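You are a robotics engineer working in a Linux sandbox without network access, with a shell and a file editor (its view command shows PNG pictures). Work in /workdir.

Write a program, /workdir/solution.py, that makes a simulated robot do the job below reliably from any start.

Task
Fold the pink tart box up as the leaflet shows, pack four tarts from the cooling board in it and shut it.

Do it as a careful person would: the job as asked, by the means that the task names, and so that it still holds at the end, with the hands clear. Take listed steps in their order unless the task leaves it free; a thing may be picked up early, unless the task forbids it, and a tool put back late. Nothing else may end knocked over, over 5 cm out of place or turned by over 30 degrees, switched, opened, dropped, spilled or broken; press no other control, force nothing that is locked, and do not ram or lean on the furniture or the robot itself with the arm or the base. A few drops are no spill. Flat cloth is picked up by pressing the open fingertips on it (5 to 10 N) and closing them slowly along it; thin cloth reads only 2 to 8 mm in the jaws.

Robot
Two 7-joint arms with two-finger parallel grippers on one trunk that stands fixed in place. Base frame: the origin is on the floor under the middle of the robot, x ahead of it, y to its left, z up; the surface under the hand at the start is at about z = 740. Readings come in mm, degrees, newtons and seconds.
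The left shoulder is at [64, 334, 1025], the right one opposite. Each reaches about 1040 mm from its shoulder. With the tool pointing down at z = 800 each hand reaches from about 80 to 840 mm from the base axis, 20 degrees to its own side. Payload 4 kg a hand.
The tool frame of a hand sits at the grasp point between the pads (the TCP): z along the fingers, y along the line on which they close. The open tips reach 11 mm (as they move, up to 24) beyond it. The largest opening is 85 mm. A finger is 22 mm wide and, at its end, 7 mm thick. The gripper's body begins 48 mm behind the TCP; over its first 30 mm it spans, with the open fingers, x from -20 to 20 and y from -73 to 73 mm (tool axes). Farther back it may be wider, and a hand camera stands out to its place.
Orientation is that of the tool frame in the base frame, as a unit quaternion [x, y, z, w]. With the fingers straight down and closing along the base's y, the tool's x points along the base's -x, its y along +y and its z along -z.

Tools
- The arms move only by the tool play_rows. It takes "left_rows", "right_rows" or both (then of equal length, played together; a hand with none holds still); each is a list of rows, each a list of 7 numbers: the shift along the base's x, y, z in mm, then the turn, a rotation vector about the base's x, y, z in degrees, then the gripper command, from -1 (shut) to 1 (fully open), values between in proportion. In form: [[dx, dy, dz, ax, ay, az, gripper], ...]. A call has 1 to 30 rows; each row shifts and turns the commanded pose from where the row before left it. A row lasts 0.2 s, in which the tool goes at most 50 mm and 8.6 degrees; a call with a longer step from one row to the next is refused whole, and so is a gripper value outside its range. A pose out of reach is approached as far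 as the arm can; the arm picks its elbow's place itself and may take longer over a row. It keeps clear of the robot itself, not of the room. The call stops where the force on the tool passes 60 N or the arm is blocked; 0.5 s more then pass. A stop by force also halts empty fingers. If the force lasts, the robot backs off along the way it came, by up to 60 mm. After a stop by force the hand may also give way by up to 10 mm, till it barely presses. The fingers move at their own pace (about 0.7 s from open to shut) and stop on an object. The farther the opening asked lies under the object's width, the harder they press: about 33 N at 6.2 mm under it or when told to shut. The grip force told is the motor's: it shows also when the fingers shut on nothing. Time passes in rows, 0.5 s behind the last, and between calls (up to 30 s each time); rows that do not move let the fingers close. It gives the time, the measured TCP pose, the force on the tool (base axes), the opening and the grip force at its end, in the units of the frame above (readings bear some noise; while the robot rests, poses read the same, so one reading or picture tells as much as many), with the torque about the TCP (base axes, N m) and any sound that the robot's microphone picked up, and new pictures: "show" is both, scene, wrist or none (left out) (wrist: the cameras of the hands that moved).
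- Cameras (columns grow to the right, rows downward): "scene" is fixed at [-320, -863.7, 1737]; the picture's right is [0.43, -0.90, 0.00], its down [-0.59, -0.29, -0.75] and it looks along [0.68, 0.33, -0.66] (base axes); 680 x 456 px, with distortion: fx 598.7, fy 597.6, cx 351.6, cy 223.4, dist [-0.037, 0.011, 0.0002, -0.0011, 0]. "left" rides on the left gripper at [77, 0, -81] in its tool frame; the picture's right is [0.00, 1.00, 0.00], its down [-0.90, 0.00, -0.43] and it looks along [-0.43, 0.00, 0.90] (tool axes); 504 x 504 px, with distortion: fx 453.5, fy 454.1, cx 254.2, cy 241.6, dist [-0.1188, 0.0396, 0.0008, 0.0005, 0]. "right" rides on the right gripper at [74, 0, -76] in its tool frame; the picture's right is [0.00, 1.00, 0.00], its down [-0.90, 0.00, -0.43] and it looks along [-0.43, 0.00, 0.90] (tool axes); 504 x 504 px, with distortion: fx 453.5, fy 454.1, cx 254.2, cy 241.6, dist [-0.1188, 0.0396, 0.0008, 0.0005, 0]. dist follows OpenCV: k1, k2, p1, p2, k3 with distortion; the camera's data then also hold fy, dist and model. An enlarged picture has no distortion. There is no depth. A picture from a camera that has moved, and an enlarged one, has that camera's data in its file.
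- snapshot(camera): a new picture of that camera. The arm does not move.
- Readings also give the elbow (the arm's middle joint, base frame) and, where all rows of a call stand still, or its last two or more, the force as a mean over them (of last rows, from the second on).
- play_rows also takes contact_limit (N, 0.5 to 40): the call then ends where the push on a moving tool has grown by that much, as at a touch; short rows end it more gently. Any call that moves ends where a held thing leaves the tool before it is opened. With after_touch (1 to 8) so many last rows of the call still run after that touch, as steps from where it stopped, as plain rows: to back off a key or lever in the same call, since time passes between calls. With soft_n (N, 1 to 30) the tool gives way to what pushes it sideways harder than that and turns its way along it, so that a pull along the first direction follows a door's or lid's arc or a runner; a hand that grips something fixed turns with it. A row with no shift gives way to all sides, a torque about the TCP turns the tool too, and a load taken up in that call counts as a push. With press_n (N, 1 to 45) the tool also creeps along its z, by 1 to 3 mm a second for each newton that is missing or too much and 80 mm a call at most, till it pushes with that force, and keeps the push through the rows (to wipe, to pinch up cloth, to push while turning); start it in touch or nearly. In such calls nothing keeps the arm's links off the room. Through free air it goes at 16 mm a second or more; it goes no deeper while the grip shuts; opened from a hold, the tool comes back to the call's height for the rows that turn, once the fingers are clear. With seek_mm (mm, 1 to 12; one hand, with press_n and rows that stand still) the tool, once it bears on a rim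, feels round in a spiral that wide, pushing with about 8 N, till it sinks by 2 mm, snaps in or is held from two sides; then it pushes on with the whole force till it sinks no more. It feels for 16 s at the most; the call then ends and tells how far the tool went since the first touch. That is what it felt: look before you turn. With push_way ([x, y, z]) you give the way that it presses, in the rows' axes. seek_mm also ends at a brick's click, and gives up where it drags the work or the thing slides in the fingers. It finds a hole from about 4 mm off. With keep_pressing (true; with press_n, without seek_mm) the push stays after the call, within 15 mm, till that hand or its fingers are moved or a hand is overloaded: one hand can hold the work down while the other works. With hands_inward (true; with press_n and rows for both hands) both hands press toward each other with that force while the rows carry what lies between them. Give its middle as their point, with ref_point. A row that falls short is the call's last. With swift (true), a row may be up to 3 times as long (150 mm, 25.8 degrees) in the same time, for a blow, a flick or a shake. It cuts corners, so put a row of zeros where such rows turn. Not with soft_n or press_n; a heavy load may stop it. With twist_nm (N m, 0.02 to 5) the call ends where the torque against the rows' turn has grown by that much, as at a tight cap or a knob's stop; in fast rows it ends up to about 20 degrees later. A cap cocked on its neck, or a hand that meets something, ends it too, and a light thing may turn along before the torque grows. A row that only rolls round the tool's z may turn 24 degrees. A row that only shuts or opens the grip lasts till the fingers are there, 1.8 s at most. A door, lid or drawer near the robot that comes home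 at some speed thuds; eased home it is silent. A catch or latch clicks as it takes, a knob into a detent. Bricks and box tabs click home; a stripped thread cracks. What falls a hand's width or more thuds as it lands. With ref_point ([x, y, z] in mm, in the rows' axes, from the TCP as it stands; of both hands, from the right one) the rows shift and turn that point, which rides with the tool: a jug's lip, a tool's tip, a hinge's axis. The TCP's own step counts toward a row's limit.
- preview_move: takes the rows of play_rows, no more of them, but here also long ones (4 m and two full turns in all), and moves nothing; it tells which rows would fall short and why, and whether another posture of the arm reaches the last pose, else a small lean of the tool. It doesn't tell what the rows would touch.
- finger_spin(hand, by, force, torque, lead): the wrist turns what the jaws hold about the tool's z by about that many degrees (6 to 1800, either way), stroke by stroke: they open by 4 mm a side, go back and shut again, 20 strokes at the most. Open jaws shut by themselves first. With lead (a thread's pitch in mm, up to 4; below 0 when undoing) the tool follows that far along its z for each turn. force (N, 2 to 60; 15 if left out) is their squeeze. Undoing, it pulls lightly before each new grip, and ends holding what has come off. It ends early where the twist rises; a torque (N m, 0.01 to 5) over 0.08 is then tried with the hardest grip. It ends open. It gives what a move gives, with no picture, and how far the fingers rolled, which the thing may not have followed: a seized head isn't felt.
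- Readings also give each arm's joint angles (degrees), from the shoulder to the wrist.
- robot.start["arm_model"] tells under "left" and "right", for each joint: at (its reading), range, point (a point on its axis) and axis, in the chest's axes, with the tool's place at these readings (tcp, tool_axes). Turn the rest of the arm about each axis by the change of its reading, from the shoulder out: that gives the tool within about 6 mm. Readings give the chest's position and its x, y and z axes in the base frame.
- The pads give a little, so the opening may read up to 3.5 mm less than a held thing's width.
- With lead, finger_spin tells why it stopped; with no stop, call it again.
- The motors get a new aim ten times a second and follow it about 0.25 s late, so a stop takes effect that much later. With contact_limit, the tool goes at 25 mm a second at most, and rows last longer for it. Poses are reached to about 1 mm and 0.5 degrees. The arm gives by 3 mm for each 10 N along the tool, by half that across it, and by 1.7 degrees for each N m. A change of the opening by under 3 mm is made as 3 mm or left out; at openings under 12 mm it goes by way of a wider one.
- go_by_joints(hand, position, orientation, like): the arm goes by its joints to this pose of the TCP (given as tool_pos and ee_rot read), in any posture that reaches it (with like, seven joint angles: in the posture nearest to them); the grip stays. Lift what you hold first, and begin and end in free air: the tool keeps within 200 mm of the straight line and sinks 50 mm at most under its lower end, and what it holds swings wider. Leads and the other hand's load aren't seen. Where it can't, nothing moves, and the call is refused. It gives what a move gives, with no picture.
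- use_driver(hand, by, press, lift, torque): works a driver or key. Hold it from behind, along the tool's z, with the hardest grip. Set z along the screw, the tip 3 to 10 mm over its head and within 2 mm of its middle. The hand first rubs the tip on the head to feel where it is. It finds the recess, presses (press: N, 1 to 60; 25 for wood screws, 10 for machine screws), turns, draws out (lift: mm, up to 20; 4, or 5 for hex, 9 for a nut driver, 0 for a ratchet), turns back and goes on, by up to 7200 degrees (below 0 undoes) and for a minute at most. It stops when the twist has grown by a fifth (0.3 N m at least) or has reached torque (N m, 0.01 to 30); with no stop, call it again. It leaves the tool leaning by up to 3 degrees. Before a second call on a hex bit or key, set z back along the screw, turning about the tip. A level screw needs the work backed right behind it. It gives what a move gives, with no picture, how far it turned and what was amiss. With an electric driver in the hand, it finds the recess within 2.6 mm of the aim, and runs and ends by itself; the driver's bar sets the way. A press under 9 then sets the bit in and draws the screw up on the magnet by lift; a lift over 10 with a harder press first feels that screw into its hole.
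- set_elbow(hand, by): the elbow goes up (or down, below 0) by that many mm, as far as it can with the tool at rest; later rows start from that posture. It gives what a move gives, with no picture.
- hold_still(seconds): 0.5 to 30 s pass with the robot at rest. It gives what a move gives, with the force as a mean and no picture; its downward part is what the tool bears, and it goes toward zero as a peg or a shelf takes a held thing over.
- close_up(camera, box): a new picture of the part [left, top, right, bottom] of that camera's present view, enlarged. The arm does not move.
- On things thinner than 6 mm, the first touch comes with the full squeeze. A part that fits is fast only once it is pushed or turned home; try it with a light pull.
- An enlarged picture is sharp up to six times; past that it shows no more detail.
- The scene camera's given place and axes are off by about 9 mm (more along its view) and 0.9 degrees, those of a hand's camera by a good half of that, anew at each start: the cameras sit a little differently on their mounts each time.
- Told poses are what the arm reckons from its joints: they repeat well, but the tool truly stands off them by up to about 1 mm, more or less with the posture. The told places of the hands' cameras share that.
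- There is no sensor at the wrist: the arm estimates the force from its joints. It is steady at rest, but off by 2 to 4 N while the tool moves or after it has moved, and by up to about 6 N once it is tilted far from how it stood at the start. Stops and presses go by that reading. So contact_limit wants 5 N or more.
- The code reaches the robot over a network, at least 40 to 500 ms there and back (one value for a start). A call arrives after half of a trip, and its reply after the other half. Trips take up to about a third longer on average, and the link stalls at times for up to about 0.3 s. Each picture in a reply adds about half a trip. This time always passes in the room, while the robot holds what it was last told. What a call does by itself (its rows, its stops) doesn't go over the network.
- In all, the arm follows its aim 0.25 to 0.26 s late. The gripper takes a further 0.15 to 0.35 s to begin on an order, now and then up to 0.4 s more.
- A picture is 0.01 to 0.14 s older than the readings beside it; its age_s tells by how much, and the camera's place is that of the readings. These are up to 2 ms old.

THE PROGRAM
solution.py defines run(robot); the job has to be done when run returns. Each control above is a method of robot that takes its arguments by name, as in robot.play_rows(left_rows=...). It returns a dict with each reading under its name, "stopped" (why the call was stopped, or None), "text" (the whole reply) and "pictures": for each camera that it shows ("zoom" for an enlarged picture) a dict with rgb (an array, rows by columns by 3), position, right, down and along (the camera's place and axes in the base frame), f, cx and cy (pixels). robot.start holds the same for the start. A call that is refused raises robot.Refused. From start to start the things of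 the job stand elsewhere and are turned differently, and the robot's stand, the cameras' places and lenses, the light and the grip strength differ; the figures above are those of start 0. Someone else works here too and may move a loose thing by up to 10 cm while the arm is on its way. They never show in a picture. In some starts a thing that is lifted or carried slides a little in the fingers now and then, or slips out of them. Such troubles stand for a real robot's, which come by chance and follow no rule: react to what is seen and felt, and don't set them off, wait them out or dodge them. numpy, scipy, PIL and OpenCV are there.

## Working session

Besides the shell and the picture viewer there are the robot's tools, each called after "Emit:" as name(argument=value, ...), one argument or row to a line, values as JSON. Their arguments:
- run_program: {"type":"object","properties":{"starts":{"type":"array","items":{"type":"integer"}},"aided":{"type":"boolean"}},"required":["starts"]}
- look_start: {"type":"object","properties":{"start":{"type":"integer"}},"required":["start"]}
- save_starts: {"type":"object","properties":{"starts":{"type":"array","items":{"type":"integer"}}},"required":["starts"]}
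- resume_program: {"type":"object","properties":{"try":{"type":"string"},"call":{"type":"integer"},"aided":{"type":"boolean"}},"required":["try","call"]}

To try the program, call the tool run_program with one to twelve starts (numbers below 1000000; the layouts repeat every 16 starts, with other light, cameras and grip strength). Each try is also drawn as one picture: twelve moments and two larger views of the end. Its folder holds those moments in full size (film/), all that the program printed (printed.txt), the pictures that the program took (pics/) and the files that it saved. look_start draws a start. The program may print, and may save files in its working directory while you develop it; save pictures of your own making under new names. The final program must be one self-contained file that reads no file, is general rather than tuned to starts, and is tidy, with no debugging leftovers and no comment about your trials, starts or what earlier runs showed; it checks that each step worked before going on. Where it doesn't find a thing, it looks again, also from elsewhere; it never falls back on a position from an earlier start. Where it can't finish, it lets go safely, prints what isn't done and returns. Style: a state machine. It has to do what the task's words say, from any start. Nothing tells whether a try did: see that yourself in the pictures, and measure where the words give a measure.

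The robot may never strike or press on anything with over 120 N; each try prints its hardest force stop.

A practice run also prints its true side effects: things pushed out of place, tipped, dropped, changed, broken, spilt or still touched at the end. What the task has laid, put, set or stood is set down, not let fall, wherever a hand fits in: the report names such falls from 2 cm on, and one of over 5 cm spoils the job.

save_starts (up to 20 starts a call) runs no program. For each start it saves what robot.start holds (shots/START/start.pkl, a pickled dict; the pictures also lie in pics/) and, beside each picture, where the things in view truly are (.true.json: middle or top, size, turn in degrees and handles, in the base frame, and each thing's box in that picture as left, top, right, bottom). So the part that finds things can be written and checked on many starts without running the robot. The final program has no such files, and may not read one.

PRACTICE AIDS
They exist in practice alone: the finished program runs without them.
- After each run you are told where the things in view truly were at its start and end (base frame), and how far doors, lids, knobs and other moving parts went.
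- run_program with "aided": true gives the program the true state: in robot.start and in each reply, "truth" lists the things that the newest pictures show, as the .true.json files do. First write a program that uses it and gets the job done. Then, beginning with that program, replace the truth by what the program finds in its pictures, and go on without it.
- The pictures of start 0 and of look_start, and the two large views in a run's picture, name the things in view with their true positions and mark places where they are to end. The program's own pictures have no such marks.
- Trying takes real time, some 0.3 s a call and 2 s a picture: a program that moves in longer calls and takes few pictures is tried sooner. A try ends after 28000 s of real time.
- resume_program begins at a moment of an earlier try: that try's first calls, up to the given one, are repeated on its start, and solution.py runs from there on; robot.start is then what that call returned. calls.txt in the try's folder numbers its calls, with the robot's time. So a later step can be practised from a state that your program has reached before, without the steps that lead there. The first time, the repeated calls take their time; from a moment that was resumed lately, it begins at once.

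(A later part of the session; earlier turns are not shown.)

```bash
cd /workdir && sed -n 1,420p src/e_job.py
```

```text
# --------------------------------------------------------------------------------- the job

CAMERA, GAZE = vec(75, 0, -78), vec(-0.43, 0, 0.9)
HOLDING, SPRING_BACK = 34.0, 0.6
Fold = namedtuple('Fold', 'least rest peak')
FOLDS = {'side': Fold(86, 91, 155), 'front ear': Fold(77, 83, 146), 'back ear': Fold(88, 93, 162),
         'wing': Fold(91, 96, 162), 'flap': Fold(56, 65, 115)}
LATCHED = {'front wall': 90.0, 'wall top': 84.0, 'inner wall': 96.0, 'left side': 90.0,
           'right side': 90.0, 'left front ear': 90.0, 'right front ear': 90.0}
ROLL_WAY = [((-150, 62), (-178, 28)), ((-100, 70), (-128, 36)), ((-56, 69), (-84, 35)),
            ((-45, 52), (-83, 33)), ((-43, 32), (-83, 25)), ((-50, 18), (-84, 18)),
            ((-56, 7), (-84, 7)), ((-66, 7), (-84, 7))]
TART_TOP, BOARD = 16.0, 10.0
TART_GRIP, LOW_CARRY, HIGH_CARRY = 47.0, 34 + TART_TOP, 52 + TART_TOP
SLOTS = [vec(x, y, CARD + TART_TOP) for x, y in ((32, -32), (-32, 32), (-32, -32), (32, 32))]
AGAIN = {'survey': 'find_box', 'place_box': 'find_box', 'calibrate': 'place_box',
         'find_tart': 'check_box', 'pick_tart': 'check_box',
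         'place_tart': 'check_box', 'stow_box': 'shut_lid'}


def nearest_to(rays):
    """The point nearest to these (eye, direction) rays, and by how much it misses them."""
    across = [np.eye(3) - np.outer(way, way) for _, way in rays]
    point = np.linalg.solve(sum(across), sum(part @ eye for part, (eye, _) in zip(across, rays)))
    return point, max(np.linalg.norm(part @ (point - eye)) for part, (eye, _) in zip(across, rays))


def lid_front(lid):
    """With the back wall upright, as (y, z): the front end of the lid's outer face, the lid's
    direction and its inward normal."""
    along, inward = vec(*cos_sin(90 + lid)), vec(*cos_sin(180 + lid))
    return vec(81.5, 44.7) + along * PANELS['lid'].length - inward * CARD / 2, along, inward


def straddling(lid, ahead):
    """Fingertip places astride the lid's front fold: one on the lid, one against the flap."""
    front, along, inward = lid_front(lid)
    return front + along * (ahead - 37.5), front + along * ahead + inward * 19


def pressing(lid, rise):
    """Fingertip places with one tip on the lid and the other lifted clear in front."""
    on_lid = straddling(lid, -9)[0]
    return on_lid, on_lid + vec(*cos_sin(180 - rise)) * 42


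def mount_spreads(camera):
    return {(camera, k): spread for k, spread in enumerate((5, 5, 10, 0.7, 0.7, 0.7))}


class Job:
    """The states of the job. Each one returns the name of the next or raises Failure."""

    def __init__(self, robot):
        self.robot, self.readings = robot, dict(robot.start)
        self.left, self.right = (Arm(robot, self.readings, side) for side in ('left', 'right'))
        self.sight = Sight(740.0)
        self.state = self.sight.state
        self.table = None
        self.after_placing, self.rubs = 'calibrate', Counter()
        self.board = self.tart = self.slot = self.carrier = self.in_hand = None

    @property
    def box(self):
        return self.sight.box

    # ---- looking

    def picture(self, camera):
        picture = self.robot.snapshot(camera=camera)['pictures'][camera]
        view = View(camera, picture, [corners for arm in (self.left, self.right)
                                      for corners in arm.outline(whole=arm.side != camera)])
        view.mount(self.state)
        return view

    def picture_of(self, arm, target, distance, roll=0, tilt=25):
        """A picture of a base frame point from a distance, the tool rolled and tilted about so."""
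        home = arm.homeward(BASE, target)

        def pose(lean):
            axes = tool(lean[0], home + lean[1], home + 180 + roll)
            return Pose(target - axes @ (CAMERA + distance * GAZE), axes, WIDE)

        leans = itertools.product(range(0, 61, 5), roll * np.linspace(0, 1, 5))
        arm.travel(BASE, pose(min(leans, key=lambda lean: (
            abs(lean[0] - tilt) + 0.2 * abs(lean[1] - roll) + 3 * arm.strain(BASE, [pose(lean)], 670)))))
        return self.picture(arm.side)

    def upright(self, points):
        """Axes for the right hand, as upright as its reach to these box frame points allows."""
        home = self.right.homeward(self.box, vec(*points[0]))
        return self.right.stance(self.box, points, (0, 0, 26), (home, home, home), 180)

    def station(self, arm, y):
        """The pose from which a hand looks at the box round y, clear of the other hand."""
        if arm is self.right:
            point = vec(-65, y, 200)
            axes = self.upright([point])
        else:
            point = vec(115, y, 185)
            axes = arm.stance(self.box, [point], (45, 35, 55), (0, -35, 25))
        return backed(Pose(point, axes, WIDE), TIP)

    def look(self, arm, y):
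        """Look at the box from the hand's station, and from elsewhere if it is not seen there."""
        arm.rise(self.box, 130)
        for shift in (0, 70, -70):
            arm.travel(self.box, self.station(arm, y + shift))
            view = self.picture(arm.side)
            if self.sight.track(view):
                break
        else:
            raise Astray('the box was not recognised')
        for holder in (self.left, self.right):
            if holder.holding:
                position, axes, _ = holder.pose(self.box)
                if np.linalg.norm((position + lowest_point(axes))[:2] - holder.holding) > 14:
                    raise Failure('the box has slid under the holding fingers')
        return view

    @contextmanager
    def working_on(self, arm, y, *ranges):
        """Measure the hinges after the work. If it fails, later pictures search for them."""
        self.sight.unsure = ranges
        yield
        self.look(arm, y)
        self.sight.unsure = ()

    def calibrate_on(self, views, spread):
        """Fit the box's place and the cameras' mounts to several views."""
        before, free = dict(self.state), {'x': spread, 'y': spread, 'yaw': spread / 3}
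        for view in views:
            free.update(mount_spreads(view.camera))
        if min(self.sight.fit(views, free, (24, 16, 10, 6, 3, 2, 2))) < 0.5:
            self.state.clear()
            self.state.update(before)
            raise Failure('the views of the box disagree')

    def other(self, arm):
        return self.left if arm is self.right else self.right

    def park(self, arm):
        if arm is self.left:
            point = vec(190, -70, 150)
            axes = arm.stance(self.box, [point], (40, 20, 55), (0, -20, 40))
        else:
            point = vec(-40, 150, 270)
            axes = self.upright([point])
        if np.linalg.norm(arm.pose(self.box).position - point) > 20:
            arm.rise(self.box, 130)
            arm.travel(self.box, Pose(point, axes))
        if abs(arm.read('joint angles')[2]) > 100:
            arm.straighten()

    def approach(self, arm, frame, way):
        """Travel to the first of these poses, in a posture from which the others are in reach."""
        if not arm.reaches(frame, way):
            self.park(arm)
            if not arm.reaches(frame, way):
                arm.straighten(turn_over=True)
        arm.travel(frame, way[0])

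    def stand_aside(self):
        """Take the left hand away from the table."""
        arm, point = self.left, vec(300, 150, self.state['z'] + 310)
        if np.linalg.norm(arm.pose().position - point) > 20:
            aside = Pose(point, tool(20, arm.homeward(BASE, point)))
            if self.table is None:
                arm.travel(BASE, aside)
            else:
                self.approach(arm, BASE, [aside])

    def edge_at(self, y):
        """The box frame x of the table's edge at this y."""
        inside, further = self.table.frame.from_base(self.box.to_base([(0, y, 0), (1, y, 0)]))[:, 0]
        return -inside / (further - inside)

    def placed_within(self, tolerance):
        return all(abs(self.edge_at(y) - OVERHANG_EDGE) < tolerance for y in (-130, 130))

    # ---- touching

    def probe(self, frame, pose):
        """Lower the shut right fingers onto the surface that they would just touch in this pose.
        Returns its height in the base frame."""
        arm = self.right
        arm.move(frame, [shifted(pose, 0, 0, 9)])
        for depth in (3, 7, 11):
            arm.move(frame, [shifted(pose, 0, 0, -depth), PAUSE], step=6)
            found = arm.pose(frame)
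            if found.position[2] > pose.position[2] - depth + 1.2:
                return frame.origin[2] + found.position[2] + (TIP_CORNERS @ found.axes.T)[:, 2].min()
        raise Failure('the fingers found no surface')

    def touch_table(self, frame, pose):
        """Returns the height in this frame at which the right fingers meet the bare table."""
        height = self.probe(frame, pose)
        if height > self.state['z'] + 2:
            raise Failure('the fingers came down on something')
        return height - frame.origin[2]

    def hold(self, arm, x, y, tilt, toward):
        """Press the card onto the table with shut fingers, and keep pressing."""
        if arm.holding == (x, y):
            return
        self.park(self.other(arm))
        self.look(arm, y)
        if not self.placed_within(18):
            raise Astray('the box has left its place at the edge')
        points = [(x, y, 0), (x, y, 90)]
        if arm is self.right:
            axes = arm.stance(self.box, points, (tilt, 0, tilt), (toward, toward, toward), 180)
        else:
            axes = arm.stance(self.box, points, (tilt, tilt - 4, tilt + 4), (toward, toward - 10, toward + 10))
        spot = Pose(vec(x, y, CARD) - lowest_point(axes), axes, 0)
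        self.approach(arm, self.box, [shifted(spot, 0, 0, 90), spot])
        self.press_down(arm, spot)
        arm.holding = x, y

    def press_down(self, arm, spot):
        box = self.box
        if arm.touches(box, shifted(spot, 0, 0, 2.5), 10):
            raise Failure('the holding fingers met something on their way down')
        press = dict(press_n=HOLDING, push_way=[0, 0, -1], keep_pressing=True)
        before = arm.force(box)
        arm.move(box, [PAUSE] * 6, **press)
        drag = (arm.force(box) - before) * (0.35, 0.35, 0)
        arm.move(BASE, [Pose(arm.position + box.axes @ drag), PAUSE, PAUSE], **press)
        arm.settle()
        if abs(arm.pose(box).position[2] - spot.position[2]) > 5:
            raise Failure('the holding fingers are not on the card')

    def overfold(self, arm, crease, axes, start, peak):
        """Carry a panel on to its peak angle, making up for the arm's give, and let it set."""
        box, radius = self.box, crease.length - 7
        way = [crease.touch(axes, angle, radius) for angle in np.arange(peak, start, -8.0)[::-1]]
        give = crease.directions(peak)[1] * (0.62, 0.62, 0.33)
        force = 4.0
        arm.move(box, way + [shifted(way[-1], *(give * force))], step=10)
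        for _ in range(4):
            force = np.clip(force + 1.5 * (peak - crease.angle_at(arm.pose(box))), 0, 22)
            arm.move(box, [shifted(way[-1], *(give * force)), PAUSE, PAUSE])
        arm.wait(3)
        back = [crease.touch(axes, peak - less, radius) for less in (15, 35, 55, 70)]
        arm.move(box, back + [shifted(back[-1], *(crease.out * 25 + UP * 50))])

    def fold(self, name, arm, y, stroke, *also):
        """Repeat a stroke, each time further, until the panel is seen to rest where it should."""
        least, rest, peak = next(fold for kind, fold in FOLDS.items() if name.endswith(kind))
        scans = [{hinge: np.arange(-55 if 'ear' in hinge else 0, 125, 3)} for hinge in (name, *also)]
        for attempt in range(5):
            angle = self.state[name]
            if angle >= least:
                return
            if attempt == 4:
                raise Failure(f'the {name} does not stay folded')
            if attempt and angle > least - 25:
                peak = min(peak + (rest - angle) / SPRING_BACK, 172)
            with self.working_on(arm, y, *scans):
                stroke(arm, name, angle, peak)
                self.state[name] = rest

    def lift_from_below(self, arm, name, angle, peak):
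        """Fold a panel that overhangs the table."""
        box, panel = self.box, PANELS[name]
        x, y = panel.hinge[0], panel.hinge[1] - 10
        crease = Crease((x, y, CARD / 2), panel.out, UP, panel.length)
        axes = arm.stance(box, [(x - 30, y, 20), (x + 75, y, -10), (x + 75, y, 80)],
                          (50, 46, 56), (0, -35, 25))
        start = angle - (10 if angle < 20 else 20)
        under = crease.touch(axes, start, panel.length - 8)._replace(opening=0)
        self.approach(arm, box, [shifted(under, 40, 0, 90), shifted(under, 30, 0, 0), under,
                                 crease.touch(axes, peak, panel.length - 7)])
        arm.move(box, [shifted(under, 30, 0, 0)])
        if arm.touches(box, under, 10):
            raise Failure(f'the finger could not get under the {name}')
        self.overfold(arm, crease, axes, start, peak)

    def lift_by_edge(self, arm, name, angle, peak):
        """Rub a flat panel's edge up off the table, in line with the holding hand, then fold the
        panel on beside that hand."""
        box, panel = self.box, PANELS[name]
        along = np.abs(np.cross(panel.out, UP))
        first, second = {'left side': (-50, 45), 'left wing': (195, 232), 'flap': (-10, -20)}[name]
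        foot, out, length = panel.hinge * np.abs(panel.out), panel.out, panel.length
        floor = 0.0

        def stance(place):
            points = [foot + along * place + out * (length + 10) + UP * z for z in (0, 110)]
            return arm.stance(box, points, (0, -10, 26), [bearing(along)] * 3, bearing(out))

        def at_edge(place, reach, z):
            corners = TIP_CORNERS @ axes.T
            position = foot + along * (place - corners.mean(0) @ along)
            return Pose(position + out * (reach - (corners @ out).min())
                        + UP * (z + floor - corners[:, 2].min()), axes, 0)

        def on_arc(place, degrees, squeeze, sink=0):
            c, s = cos_sin(degrees)
            return at_edge(place, length * c - squeeze, length * s - 1 - degrees / 15 - sink)

        if angle < 14:
            axes = stance(first)
            arm.travel(box, at_edge(first, length + 8, 175))
            floor = self.touch_table(box, at_edge(first, length + 8, 0))
            most = min(14 + self.rubs[name], 16)
            self.rubs[name] += 1
            arm.move(box, [at_edge(first, length + 8, -2), on_arc(first, 0, 1, 1),
                           on_arc(first, 0, most, 1), PAUSE], step=5)
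            way = [on_arc(first, a, np.interp(a, (18, 40), (most, 7))) for a in (3, 7, 12, 18, 24, 32, 40, 48)]
            arm.move(box, way + [PAUSE], step=8)
            slipped = (arm.pose(box).position - way[-1].position) @ out < 2
            arm.move(box, [at_edge(first, length + 8, 0.7 * length)])
            if slipped:
                return arm.rise(box, 190)
        axes = stance(second)
        if angle >= 14:
            arm.travel(box, at_edge(second, length + 8, 175))
        arm.move(box, [at_edge(second, length + 8, 0.7 * length), at_edge(second, length + 8, 6)])
        arm.move(box, [on_arc(second, a, 3, 6.5) for a in range(24, 73, 8)], step=10)
        crease = Crease(foot + along * second + UP * CARD / 2, out, UP, length)
        self.overfold(arm, crease, axes, 88, peak)
        arm.rise(box, 190)

    def swing_ear(self, arm, name, angle, peak):
        """Swing an ear of a standing side inward. Past the right angle the push would unfold the
        side, so there the fingers drag the ear downward."""
        box, panel = self.box, PANELS[name]
        sign = np.sign(panel.hinge[0])
        x = sign * (76.4 + 30 / np.tan(np.radians(self.state[panel.parent])))
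        axes = arm.stance(box, [(sign * 115, 1.45 * panel.hinge[1], 20)], (0, -10, 20), [90] * 3,
                          180 - 75 * panel.out[1])

        def at(degrees, z):
            crease = Crease((x, panel.hinge[1], z), panel.out, (-sign, 0, 0), panel.length, top=44)
            return crease.touch(axes, degrees, panel.length - 12)._replace(opening=0)

        way = [at(a, np.interp(a, (95, peak), (21, 13))) for a in np.linspace(angle - 25, peak, 20)]
        self.approach(arm, box, [backed(way[0], 145), *way[::6]])
        arm.move(box, [backed(way[0], 35)])
        if arm.touches(box, way[0], 8):
            raise Failure(f'the finger came down on the {name}')
        arm.move(box, way[1:], step=20)
        arm.wait(5)
        arm.move(box, [at(a, 11) for a in np.linspace(peak, 60, 6)[1:]] + [shifted(at(60, 11), 0, 0, 155)])

    def raise_wall(self, name, seconds):
        """The left hand lifts the front or back wall upright by its overhanging end."""
        arm, box, panel = self.left, self.box, PANELS[name]
        front, y = name == 'front wall', panel.hinge[1]
        radii, ends, length = ((70, 36), (63, 52), 94) if front else ((32, 30), (68, 62), 44)
        leans = ((50, 46, 56), (0, -75, 5)) if front else ((58, 54, 62), (15, -10, 20))
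        outermost = max(ends[0], self.edge_at(y + panel.out[1] * radii[0]) + 17)
        axes = arm.stance(box, [(ends[1], y, 35), (outermost + 45, y + panel.out[1] * radii[0], 0),
                                (outermost + 45, y + panel.out[1] * radii[0], 80)], *leans)

        def at(angle):
            x = np.interp(angle, (25, 60), (outermost, ends[1]))
            crease = Crease((x, y, CARD / 2), panel.out, UP, length, right=77)
            return crease.touch(axes, angle, np.interp(angle, (0, 60), radii))._replace(opening=0)

        self.approach(arm, box, [shifted(at(0), 50, 0, 90), shifted(at(-8), 40, 0, 0), at(-8), at(90)])
        arm.move(box, [shifted(at(-8), 40, 0, 0)])
        if arm.touches(box, at(-8), 10):
            raise Failure(f'the finger could not get under the {name}')
        arm.move(box, [at(angle) for angle in np.linspace(0, 94.5, 14)], step=9)
        arm.wait(seconds)
        arm.move(box, [at(70), at(45), at(20), shifted(at(20), 50, 0, 0), shifted(at(20), 50, 0, 90)])
        self.state.update({name: 50.0} if front else {name: 35.0, 'lid': -11.0})

    def lean_jaws(self, places, x, lean, most):
        """The least lean from the one given with which the left jaws reach all these places."""
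        return min(range(lean, most + 1, 2), key=lambda tried: tried + 3 * self.left.strain(
            self.box, [jaws(*place, x, tried) for place in places]))

    def tuck_inner_wall(self):
        """The open left jaws roll the inner wall over the ears, pinch it down and seat its tabs."""
        arm = self.left
        box, lean = self.box, self.lean_jaws(ROLL_WAY, 20, 30, 42)
        way = [jaws(*place, 20, lean) for place in ROLL_WAY]
        arm.clicks = 0
        self.approach(arm, box, [shifted(way[0], 0, -35, 65), *way])
        arm.move(box, [shifted(way[0], 0, -25, 10), way[0]])
        arm.move(box, way[1:4], step=8, swing=5)
        for pose in way[4:]:
            arm.move(box, [pose, PAUSE, PAUSE], step=6, swing=5)
        arm.move(box, [shifted(way[-1], 0, -3, 0)._replace(opening=0)] + [PAUSE] * 3)
        for rock, width in ((6, 18), (10, 14), (4, 10), (0, 10)):
            pose = jaws(vec(-84, 8) + vec(*cos_sin(rock)) * width, (-84, 8), 20, lean)
            arm.move(box, [pose._replace(opening=0)] + [PAUSE] * 3, step=3, swing=2)
        arm.move(box, [Pose(opening=35), PAUSE, PAUSE, shifted(pose, 20, 0, 70)._replace(opening=35)])
        axes = arm.stance(box, [(0, -78, 47), (0, -78, 80)], (30, 24, 46), (0, -20, 20))
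        for x in (0, -41, 41):
            seat = Pose(vec(x, -78, 47) - lowest_point(axes), axes, 0)
            arm.travel(box, shifted(seat, 0, 0, 30))
            arm.move(box, [seat])
            arm.move(box, [PAUSE] * 10, press_n=14, push_way=[0, 0, -1])
            arm.rise(box, 110)
            if arm.clicks >= 2:
                break
        self.state.update(LATCHED)

    # ---- tarts

    @staticmethod
    def tart_pose(top, axes, opening=None):
        """The pose that has the fingertips round a tart, low on its wall."""
        share = np.degrees(np.arccos(min(-axes[2, 2], 1))) / 45
        grip = vec(-3 * share, 0, tip_length(50) - 10.5 + 2.5 * share)
        return Pose(top - UP * 0.5 - axes @ grip, axes, opening)

    def grasp(self, top):
        """The hand that reaches a tart with the least tilt: (effort, arm, tilt, heading)."""
        options = []
        for arm, tilt in itertools.product((self.right, self.left), range(0, 55, 2)):
            toward = arm.homeward(BASE, top)
            pose = self.tart_pose(top, tool(tilt, toward))
            strain = arm.strain(BASE, [pose, shifted(pose, 0, 0, 40)], 705)
```

```bash
cd /workdir && sed -n 420,810p src/e_job.py
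```

```text
            strain = arm.strain(BASE, [pose, shifted(pose, 0, 0, 40)], 705)
            effort = tilt + strain + 2 * (arm is self.left) + np.linalg.norm(top - arm.shoulder) / 200
            options.append((effort, arm, tilt, toward))
        return min(options, key=lambda option: option[0])

    def carry(self, *way, step=20):
        """Move the held tart's top through these base frame places with the tool in these axes."""
        poses = [Pose(place - axes @ self.in_hand, axes) for place, axes, _ in way]
        self.carrier.move(BASE, poses + [PAUSE], step, swing=6)

    def see_held_tart(self):
        arm = self.carrier
        position, axes, _ = arm.pose()
        top = position + axes @ self.in_hand
        seen = [found for _, found in find_tarts(self.picture(arm.side), top, 12, 1.0)
                if np.linalg.norm(found - top) < 14]
        if not seen:
            self.carrier = None
            raise Failure('the tart is not in the fingers')
        self.in_hand = (seen[0] - position) @ axes

    # ---- states

    def find_box(self):
        self.stand_aside()
        views = []
        for spot in (None, (560, -450), (620, -100), (620, 200), (400, -650)):
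            if spot is not None:
                views.append(self.picture_of(self.right, vec(*spot, self.state['z']), 520, tilt=35))
            scene = self.picture('scene')
            self.state.update(x=600.0, y=-200.0, yaw=0.0)
            if self.sight.locate([scene, *views], 560, range(0, 360, 4)) > 0.45:
                return 'survey' if self.table is None else 'place_box'
        raise Failure('the box was not found')

    def survey(self):
        """Feel the table's height through the blank, calibrate the right camera and map the table."""
        arm = self.right
        views = [self.picture_of(arm, self.box.to_base((30, 70, 0)), 470)]
        if self.sight.locate(views, 140, range(-40, 41, 2)) < 0.45:
            raise Failure('the box is not where it was seen')
        box, axes = self.box, self.upright([(20, 55, 0), (20, 55, 60)])
        spot = Pose(vec(20, 55, CARD) - lowest_point(axes), axes, 0)
        arm.travel(box, shifted(spot, 0, 0, 50))
        arm.touches(box, shifted(spot, 0, 0, -40), 7, step=3)
        self.state['z'] = self.probe(box, arm.pose(box)._replace(opening=0)) - CARD
        arm.rise(box, 120)
        for x, y, distance, roll in ((0, 0, 310, 75), (40, -170, 450, 0), (40, 260, 450, 0),
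                                     (0, 110, 310, -75)):
            views.append(self.picture_of(arm, self.box.to_base((x, y, 0)), distance, roll))
        self.calibrate_on(views, 15)
        self.table = Table(self.sight, views)
        return 'place_box'

    def place_box(self):
        arm = self.right
        self.stand_aside()
        for count in range(16):
            view = self.picture_of(arm, self.box.to_base((0, 55, 0)), 400)
            if not self.sight.track(view):
                raise Failure('the box was lost while it was pushed')
            pusher = Pusher(self.sight, self.table, arm)
            if self.placed_within(6 + count / 3) and abs(pusher.place[0].imag - pusher.goal) < 14 + 2 * count:
                return self.after_placing
            push = pusher.plan()
            frame = Frame((*self.table.frame.origin[:2], self.state['z']), self.table.frame.yaw)
            start = Pose(push.start - lowest_point(push.axes), push.axes, 0)
            arm.travel(frame, shifted(start, 0, 0, 70))
            z = self.touch_table(frame, start) - 0.7 if push.start[0] < 0 else -7
            end = shifted(start, *(push.direction * push.length + UP * z))
            arm.move(frame, [shifted(start, 0, 0, z)])
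            arm.move(frame, [end, PAUSE], step=8)
            arm.move(frame, [shifted(end, *(-10 * push.direction + UP * lift)) for lift in (1, 70)])
            self.state['x'], self.state['y'], _ = frame.to_base(push.result[0])
            self.state['yaw'] = frame.yaw + push.result[1]
        raise Failure('the box could not be pushed to the edge')

    def calibrate(self):
        views = [self.picture_of(self.right, self.box.to_base((0, y, 0)), 300, roll, 10)
                 for y, roll in ((110, -75), (-20, 75), (0, -30))]
        self.park(self.right)
        for y in (-50, 40):
            self.left.travel(self.box, self.station(self.left, y))
            views.append(self.picture('left'))
        self.park(self.left)
        self.calibrate_on(views, 3)
        return 'fold_right_side'

    def fold_right_side(self):
        self.hold(self.right, -25, 20, 8, 180)
        self.look(self.left, -20)
        self.fold('right side', self.left, -20, self.lift_from_below, 'right front ear', 'right back ear')
        return 'fold_left_side'

    def fold_left_side(self):
        self.hold(self.left, 10, -58, 38, -36)
        self.look(self.right, 0)
        self.fold('left side', self.right, 0, self.lift_by_edge, 'left front ear', 'left back ear')
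        return 'fold_back_ears'

    def fold_back_ears(self):
        self.hold(self.left, 10, -58, 38, -36)
        for ear in ('left back ear', 'right back ear'):
            self.fold(ear, self.right, 20, self.swing_ear)
        return 'fold_front_ears'

    def fold_front_ears(self):
        if self.left.strain(self.box, [Pose(vec(-120, -115, 45), tool())]) == 0:
            arm = self.left
            self.hold(self.right, 0, 58, 28, 90)
        else:
            arm = self.right
            self.hold(self.left, 0, 58, 39, 18)
        self.look(arm, -20)
        for ear in ('left front ear', 'right front ear'):
            self.fold(ear, arm, -20, self.swing_ear)
        return 'roll_front'

    def roll_front(self):
        arm = self.left
        self.hold(self.right, 0, 45, 14, 125)
        self.look(arm, -60)
        if self.state['front wall'] < 44:
            with self.working_on(arm, -60, {'front wall': range(0, 90, 2)}):
                self.raise_wall('front wall', 4)
        if self.state['front wall'] < 44:
            raise Failure('the front wall did not rise')
        with self.working_on(arm, -40, {'front wall': range(18, 91, 6), 'wall top': (0, 30, 60, 84),
                                        'inner wall': (0, 32, 64, 96)}):
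            self.tuck_inner_wall()
        if self.state['front wall'] < 83:
            raise Failure('the tabs did not catch in their slots')
        self.state.update(LATCHED)
        return 'fold_back_wall'

    def fold_back_wall(self):
        self.hold(self.right, -20, -25, 8, 180)
        self.look(self.left, 110)
        with self.working_on(self.left, 110, {'back wall': range(70)}):
            self.raise_wall('back wall', 1)
        if self.state['back wall'] < 12:
            raise Failure('the back wall did not rise')
        return 'fold_lid'

    def fold_lid(self):
        self.hold(self.right, -20, -25, 8, 180)
        arm, box, radius = self.left, self.box, 88
        axes = arm.stance(box, [(5, 170, 0), (5, 110, 110)], (40, 34, 52), (-5, -30, 10))
        way = [Pose(vec(5, 81.5, CARD) + vec(0, *cos_sin(angle)) * radius - lowest_point(axes), axes, 0)
               for angle in np.linspace(75, 0, 11)]
        self.approach(arm, box, [shifted(way[0], 60, 0, 50), *way[::5]])
        arm.move(box, way[:1])
        arm.move(box, way[1:-1], step=12)
        self.press_down(arm, way[-1])
        self.state['back wall'] = self.state['lid'] = 0.0
        self.right.rise(box, 200)
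        self.look(self.right, 200)
        for name in ('left wing', 'flap'):
            self.fold(name, self.right, 200, self.lift_by_edge)
        self.state.update({'back wall': 7.0, 'lid': -9.0})
        return 'fold_right_wing'

    def fold_right_wing(self):
        self.hold(self.right, -20, 215, 8, 180)
        self.look(self.left, 190)
        self.fold('right wing', self.left, 190, self.lift_from_below)
        return 'raise_lid'

    def raise_lid(self):
        self.hold(self.right, -20, -25, 8, 180)
        self.look(self.left, 110)
        with self.working_on(self.left, 80, {'back wall': range(70)}):
            self.raise_wall('back wall', 5)
        if self.state['back wall'] < 25:
            raise Failure('the lid did not stay up')
        return 'check_box'

    def check_box(self):
        """See which places in the box are filled, and choose the next one."""
        self.park(self.left)
        view = self.look(self.right, 0)
        inside = [self.box.from_base(top)
                  for _, top in find_tarts(view, self.box.to_base((0, 0, CARD + TART_TOP)), 60)]
        inside = [top for top in inside if np.abs(top[:2]).max() < 62]
        if len(inside) >= 4:
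            return 'shut_lid'
        free = [slot for slot in SLOTS if all(np.linalg.norm(slot - top) > 51 for top in inside)]
        if not free:
            raise Failure('the tarts in the box leave no room for the next')
        self.slot = free[0]
        return 'find_tart'

    def find_tart(self):
        """Choose a tart. The nearest is kept for the last place, where the tool cannot lean."""
        level = UP * (BOARD + TART_TOP)
        middle = self.box.origin + level

        def outside(view):
            tops = [top for _, top in find_tarts(view, middle, 600, 2.0)]
            return [top for top in tops if np.abs(self.box.from_base(top)[:2]).max() > 95]

        def guesses():
            if self.board is not None:
                yield self.board
            self.park(self.right)
            yield from outside(self.picture('scene'))[:2]
            yield from self.box.to_base(level + [(-40, -300, 0), (-220, -260, 0), (-220, -60, 0)])

        for guess in guesses():
            tops = outside(self.picture_of(self.right, guess, 420, tilt=20))
            if tops:
                tops.sort(key=lambda top: self.grasp(top)[0])
                self.board, self.tart = np.mean(tops, 0), tops[min(1, len(tops) - 1)]
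                return 'pick_tart'
        raise Failure('no tart was found')

    def pick_tart(self):
        _, arm, tilt, toward = self.grasp(self.tart)
        self.park(self.other(arm))
        axes, top, rays = tool(tilt, toward), self.tart, []
        for side in (-55, 0):
            pose = backed(self.tart_pose(top, axes, 70), 80)
            self.approach(arm, BASE, [shifted(pose, *(axes[:, 1] * side + UP * 25)), backed(pose, -80)])
            view = self.picture(arm.side)
            seen = [found for _, found in find_tarts(view, top, 45)]
            if not seen:
                raise Failure('the tart is no longer there')
            top = min(seen, key=lambda found: np.linalg.norm(found - top))
            rays.append((view.eye, unit(top - view.eye)))
        top, gap = nearest_to(rays)
        if gap > 2.5 or not -4 < top[2] - self.state['z'] - TART_TOP < BOARD + 5:
            raise Failure('the tart moved while it was looked at')
        pose = self.tart_pose(top, axes, 70)
        arm.move(BASE, [shifted(pose, 0, 0, 30)])
        if arm.touches(BASE, pose, 7):
            raise Failure('the fingers came down on something')
        self.carrier = arm
        arm.move(BASE, [Pose(opening=TART_GRIP), PAUSE, PAUSE])
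        self.in_hand = (top - pose.position) @ axes
        self.carry(Pose(vec(*top[:2], self.state['z'] + LOW_CARRY), axes), step=10)
        self.see_held_tart()
        return 'place_tart'

    def place_tart(self):
        arm, box, slot = self.carrier, self.box, self.slot
        here = arm.pose(box)
        top = here.position + here.axes @ self.in_hand
        lean = 45 if slot[0] * slot[1] > 0 else bearing(-slot)
        axes = turn(UP * wrap(lean + 180 - bearing(here.axes[:, 0]))) @ here.axes
        shares = np.linspace(0, 1, 200)
        line = top + shares[:, None] * (slot - top)
        gate = line[np.argmax(np.abs(line[:, :2]).max(1) < 118)]
        spin = turn_vector(axes @ here.axes.T)
        self.carry(Pose(box.to_base((*gate[:2], LOW_CARRY)), box.axes @ turn(spin / 2) @ here.axes))
        self.see_held_tart()
        self.carry(Pose(box.to_base((*gate[:2], HIGH_CARRY)), box.axes @ turn(spin / 2) @ here.axes),
                   Pose(box.to_base((*slot[:2], HIGH_CARRY)), box.axes @ axes))
        self.see_held_tart()
        self.carry(Pose(box.to_base(slot + UP * 25), box.axes @ axes))
        self.carry(Pose(box.to_base(slot + UP), box.axes @ axes), step=6)
        arm.move(box, [Pose(opening=58), PAUSE, PAUSE])
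        self.carrier = None
        arm.rise(box, 130)
        return 'check_box'

    def shut_lid(self):
        left, right, box = self.left, self.right, self.box
        self.park(right)
        self.sight.unsure = [{'back wall': range(32, 93, 4), 'lid': range(-12, 97, 4)}]
        places = (-60, 29), (-96, 29)
        pinch = jaws(*places, 44, self.lean_jaws([places], 44, 55, 61))
        self.approach(left, box, [shifted(pinch, 0, 0, 50), pinch])
        left.move(box, [pinch, Pose(opening=0), PAUSE])
        if not 5 < left.read('width') < 16:
            raise Failure('the front wall is not between the fingers')
        axes, back, lid = tool(20, 90, 180), self.state['back wall'], self.state['lid']

        def pushing(back, lid):
            out = vec(0, *cos_sin(back))
            hinge = vec(-35, 81.5, CARD / 2) + out * PANELS['back wall'].length
            crease = Crease(hinge, out, (0, -out[2], out[1]), 155)
            return crease.touch(axes, lid, np.interp(lid, (0, 60), (135, 105)))._replace(opening=0)

        right.travel(box, shifted(pushing(back - 8, lid), 0, 20, 130))
        right.move(box, [shifted(pushing(back - 8, lid), 0, 20, 0)])
        right.move(box, [pushing(angle, lid) for angle in np.linspace(back, 90, 12)], step=20)
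        right.move(box, [pushing(90, angle) for angle in np.linspace(min(lid, 50), 50, 10)], step=15)
        left.move(box, [Pose(opening=24), PAUSE, PAUSE, backed(pinch, 50)._replace(opening=24)])
        right.move(box, [pushing(90, angle) for angle in (55, 59, 63)], step=10)
        self.state.update({'back wall': 90.0, 'lid': 60.0})
        lean = self.lean_jaws([straddling(62, 16), straddling(81.5, -9), pressing(90, 8)], 35, 35, 47)
        first = jaws(*straddling(62, 16), 35, lean)
        left.travel(box, backed(first, 60))
        left.move(box, [backed(first, 10)])
        left.move(box, [first], step=8)
        prop = tool(15, 90)
        prop = Pose(vec(0, 84.5, 28) - prop @ vec(11, 0, tip_length(WIDE)), prop, WIDE)
        right.move(box, [shifted(pushing(90, 63), 0, 25, 40), Pose(prop.position + (-35, 45, 110))])
        right.travel(box, shifted(prop, 0, 45, 80))
        right.move(box, [shifted(prop, 0, 20, 0)])
        right.move(box, [prop], step=8)
        left.move(box, [jaws(*straddling(*at), 35, lean) for at in ((62, 4), (65, -9))] + [PAUSE], step=5)
        left.move(box, [jaws(*straddling(at, -9), 35, lean) for at in (70, 74, 78, 81.5)] + [PAUSE], step=6)
        left.move(box, [jaws(*pressing(*at), 35, lean) for at in ((81.5, -5), (82, 8))] + [PAUSE],
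                  step=6, swing=5)
        for angle in (86, 90):
            left.move(box, [jaws(*pressing(angle, 8), 35, lean), PAUSE, PAUSE], step=6)
        left.wait(5)
        left.rise(box, 110)
        right.move(box, [shifted(prop, 0, 25, 0), shifted(prop, 0, 25, 170)])
        self.state.update({'back wall': 88.0, 'lid': 91.0, 'flap': 86.0})
        return 'stow_box'

    def stow_box(self):
        """Check that the lid stays shut, and push the box wholly onto the table."""
        arm = self.left
        self.park(self.right)
        for _ in range(4):
            self.look(arm, 0)
            if self.state['back wall'] < 82 or self.state['back wall'] + self.state['lid'] < 176:
                raise Failure('the lid is not shut')
            box, lack = self.box, 90 - min(self.edge_at(-84), self.edge_at(84))
            if lack < 9:
                return 'done'
            y = np.clip(self.edge_at(-84) - self.edge_at(84), -30, 30)
            axes = arm.stance(box, [(78 - lack, y, 23), (110, y, 80)], (50, 46, 56), (0, -15, 15))
            wall = Crease((76.4, y, CARD / 2), (1, 0, 0), UP, 44).touch(axes, 90, 23)._replace(opening=0)
            self.approach(arm, box, [shifted(wall, 25, 0, 60), wall, shifted(wall, -lack, 0, 0)])
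            arm.move(box, [shifted(wall, 12, 0, 0)])
            arm.move(box, [shifted(wall, -lack, 0, 0), PAUSE], step=6)
            arm.move(box, [shifted(wall, 15 - lack, 0, 0), shifted(wall, 25 - lack, 0, 70)])
            self.state['x'], self.state['y'], _ = box.to_base((-lack, 0, 0))
        raise Failure('the box could not be pushed back from the edge')

    # ---- the machine

    def withdraw(self, arm):
        """Set down what a hand holds and take it out of the work."""
        arm.settle()
        if arm is self.carrier:
            self.carrier = None
            position, axes, _ = arm.pose(self.box)
            height = (position + axes @ self.in_hand)[2] - TART_TOP
            arm.move(self.box, [Pose(position - UP * height)], contact_limit=5)
            arm.move(self.box, [Pose(opening=58), PAUSE, PAUSE])
        elif not arm.holding:
            if 3 < arm.read('width') < 25:
                arm.move(BASE, [Pose(opening=32), PAUSE])
            if arm.pose(self.box).position[2] < 120:
                arm.move(BASE, [backed(Pose(arm.position, arm.axes), 60)], step=15)
        arm.rise(self.box, 200)

    def recover(self):
        """Take both hands out of the work, the holding one last, and then park them."""
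        arms = sorted((self.left, self.right), key=lambda arm: arm.holding is not None)
        actions = [(self.withdraw, arm) for arm in arms]
        if self.table is not None:
            actions += [(self.park, self.right), (self.park, self.left)]
        for action, arm in actions:
            try:
                action(arm)
            except (Failure, self.robot.Refused) as failure:
                print(f'While letting go: {failure}')

    def step(self, state):
        return getattr(self, state)()

    def run(self, state='find_box'):
        failures = Counter()
        while state != 'done':
            try:
                state = self.step(state)
            except (Failure, self.robot.Refused) as failure:
                print(f'{state}: {failure}')
                failures[state] += 1
                self.recover()
                if failures[state] > 3:
                    print('Not done')
                    return
                if isinstance(failure, Astray):
                    self.after_placing, state = state, 'place_box'
                else:
                    state = AGAIN.get(state, state)
        self.recover()


def run(robot):
    Job(robot).run()
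```

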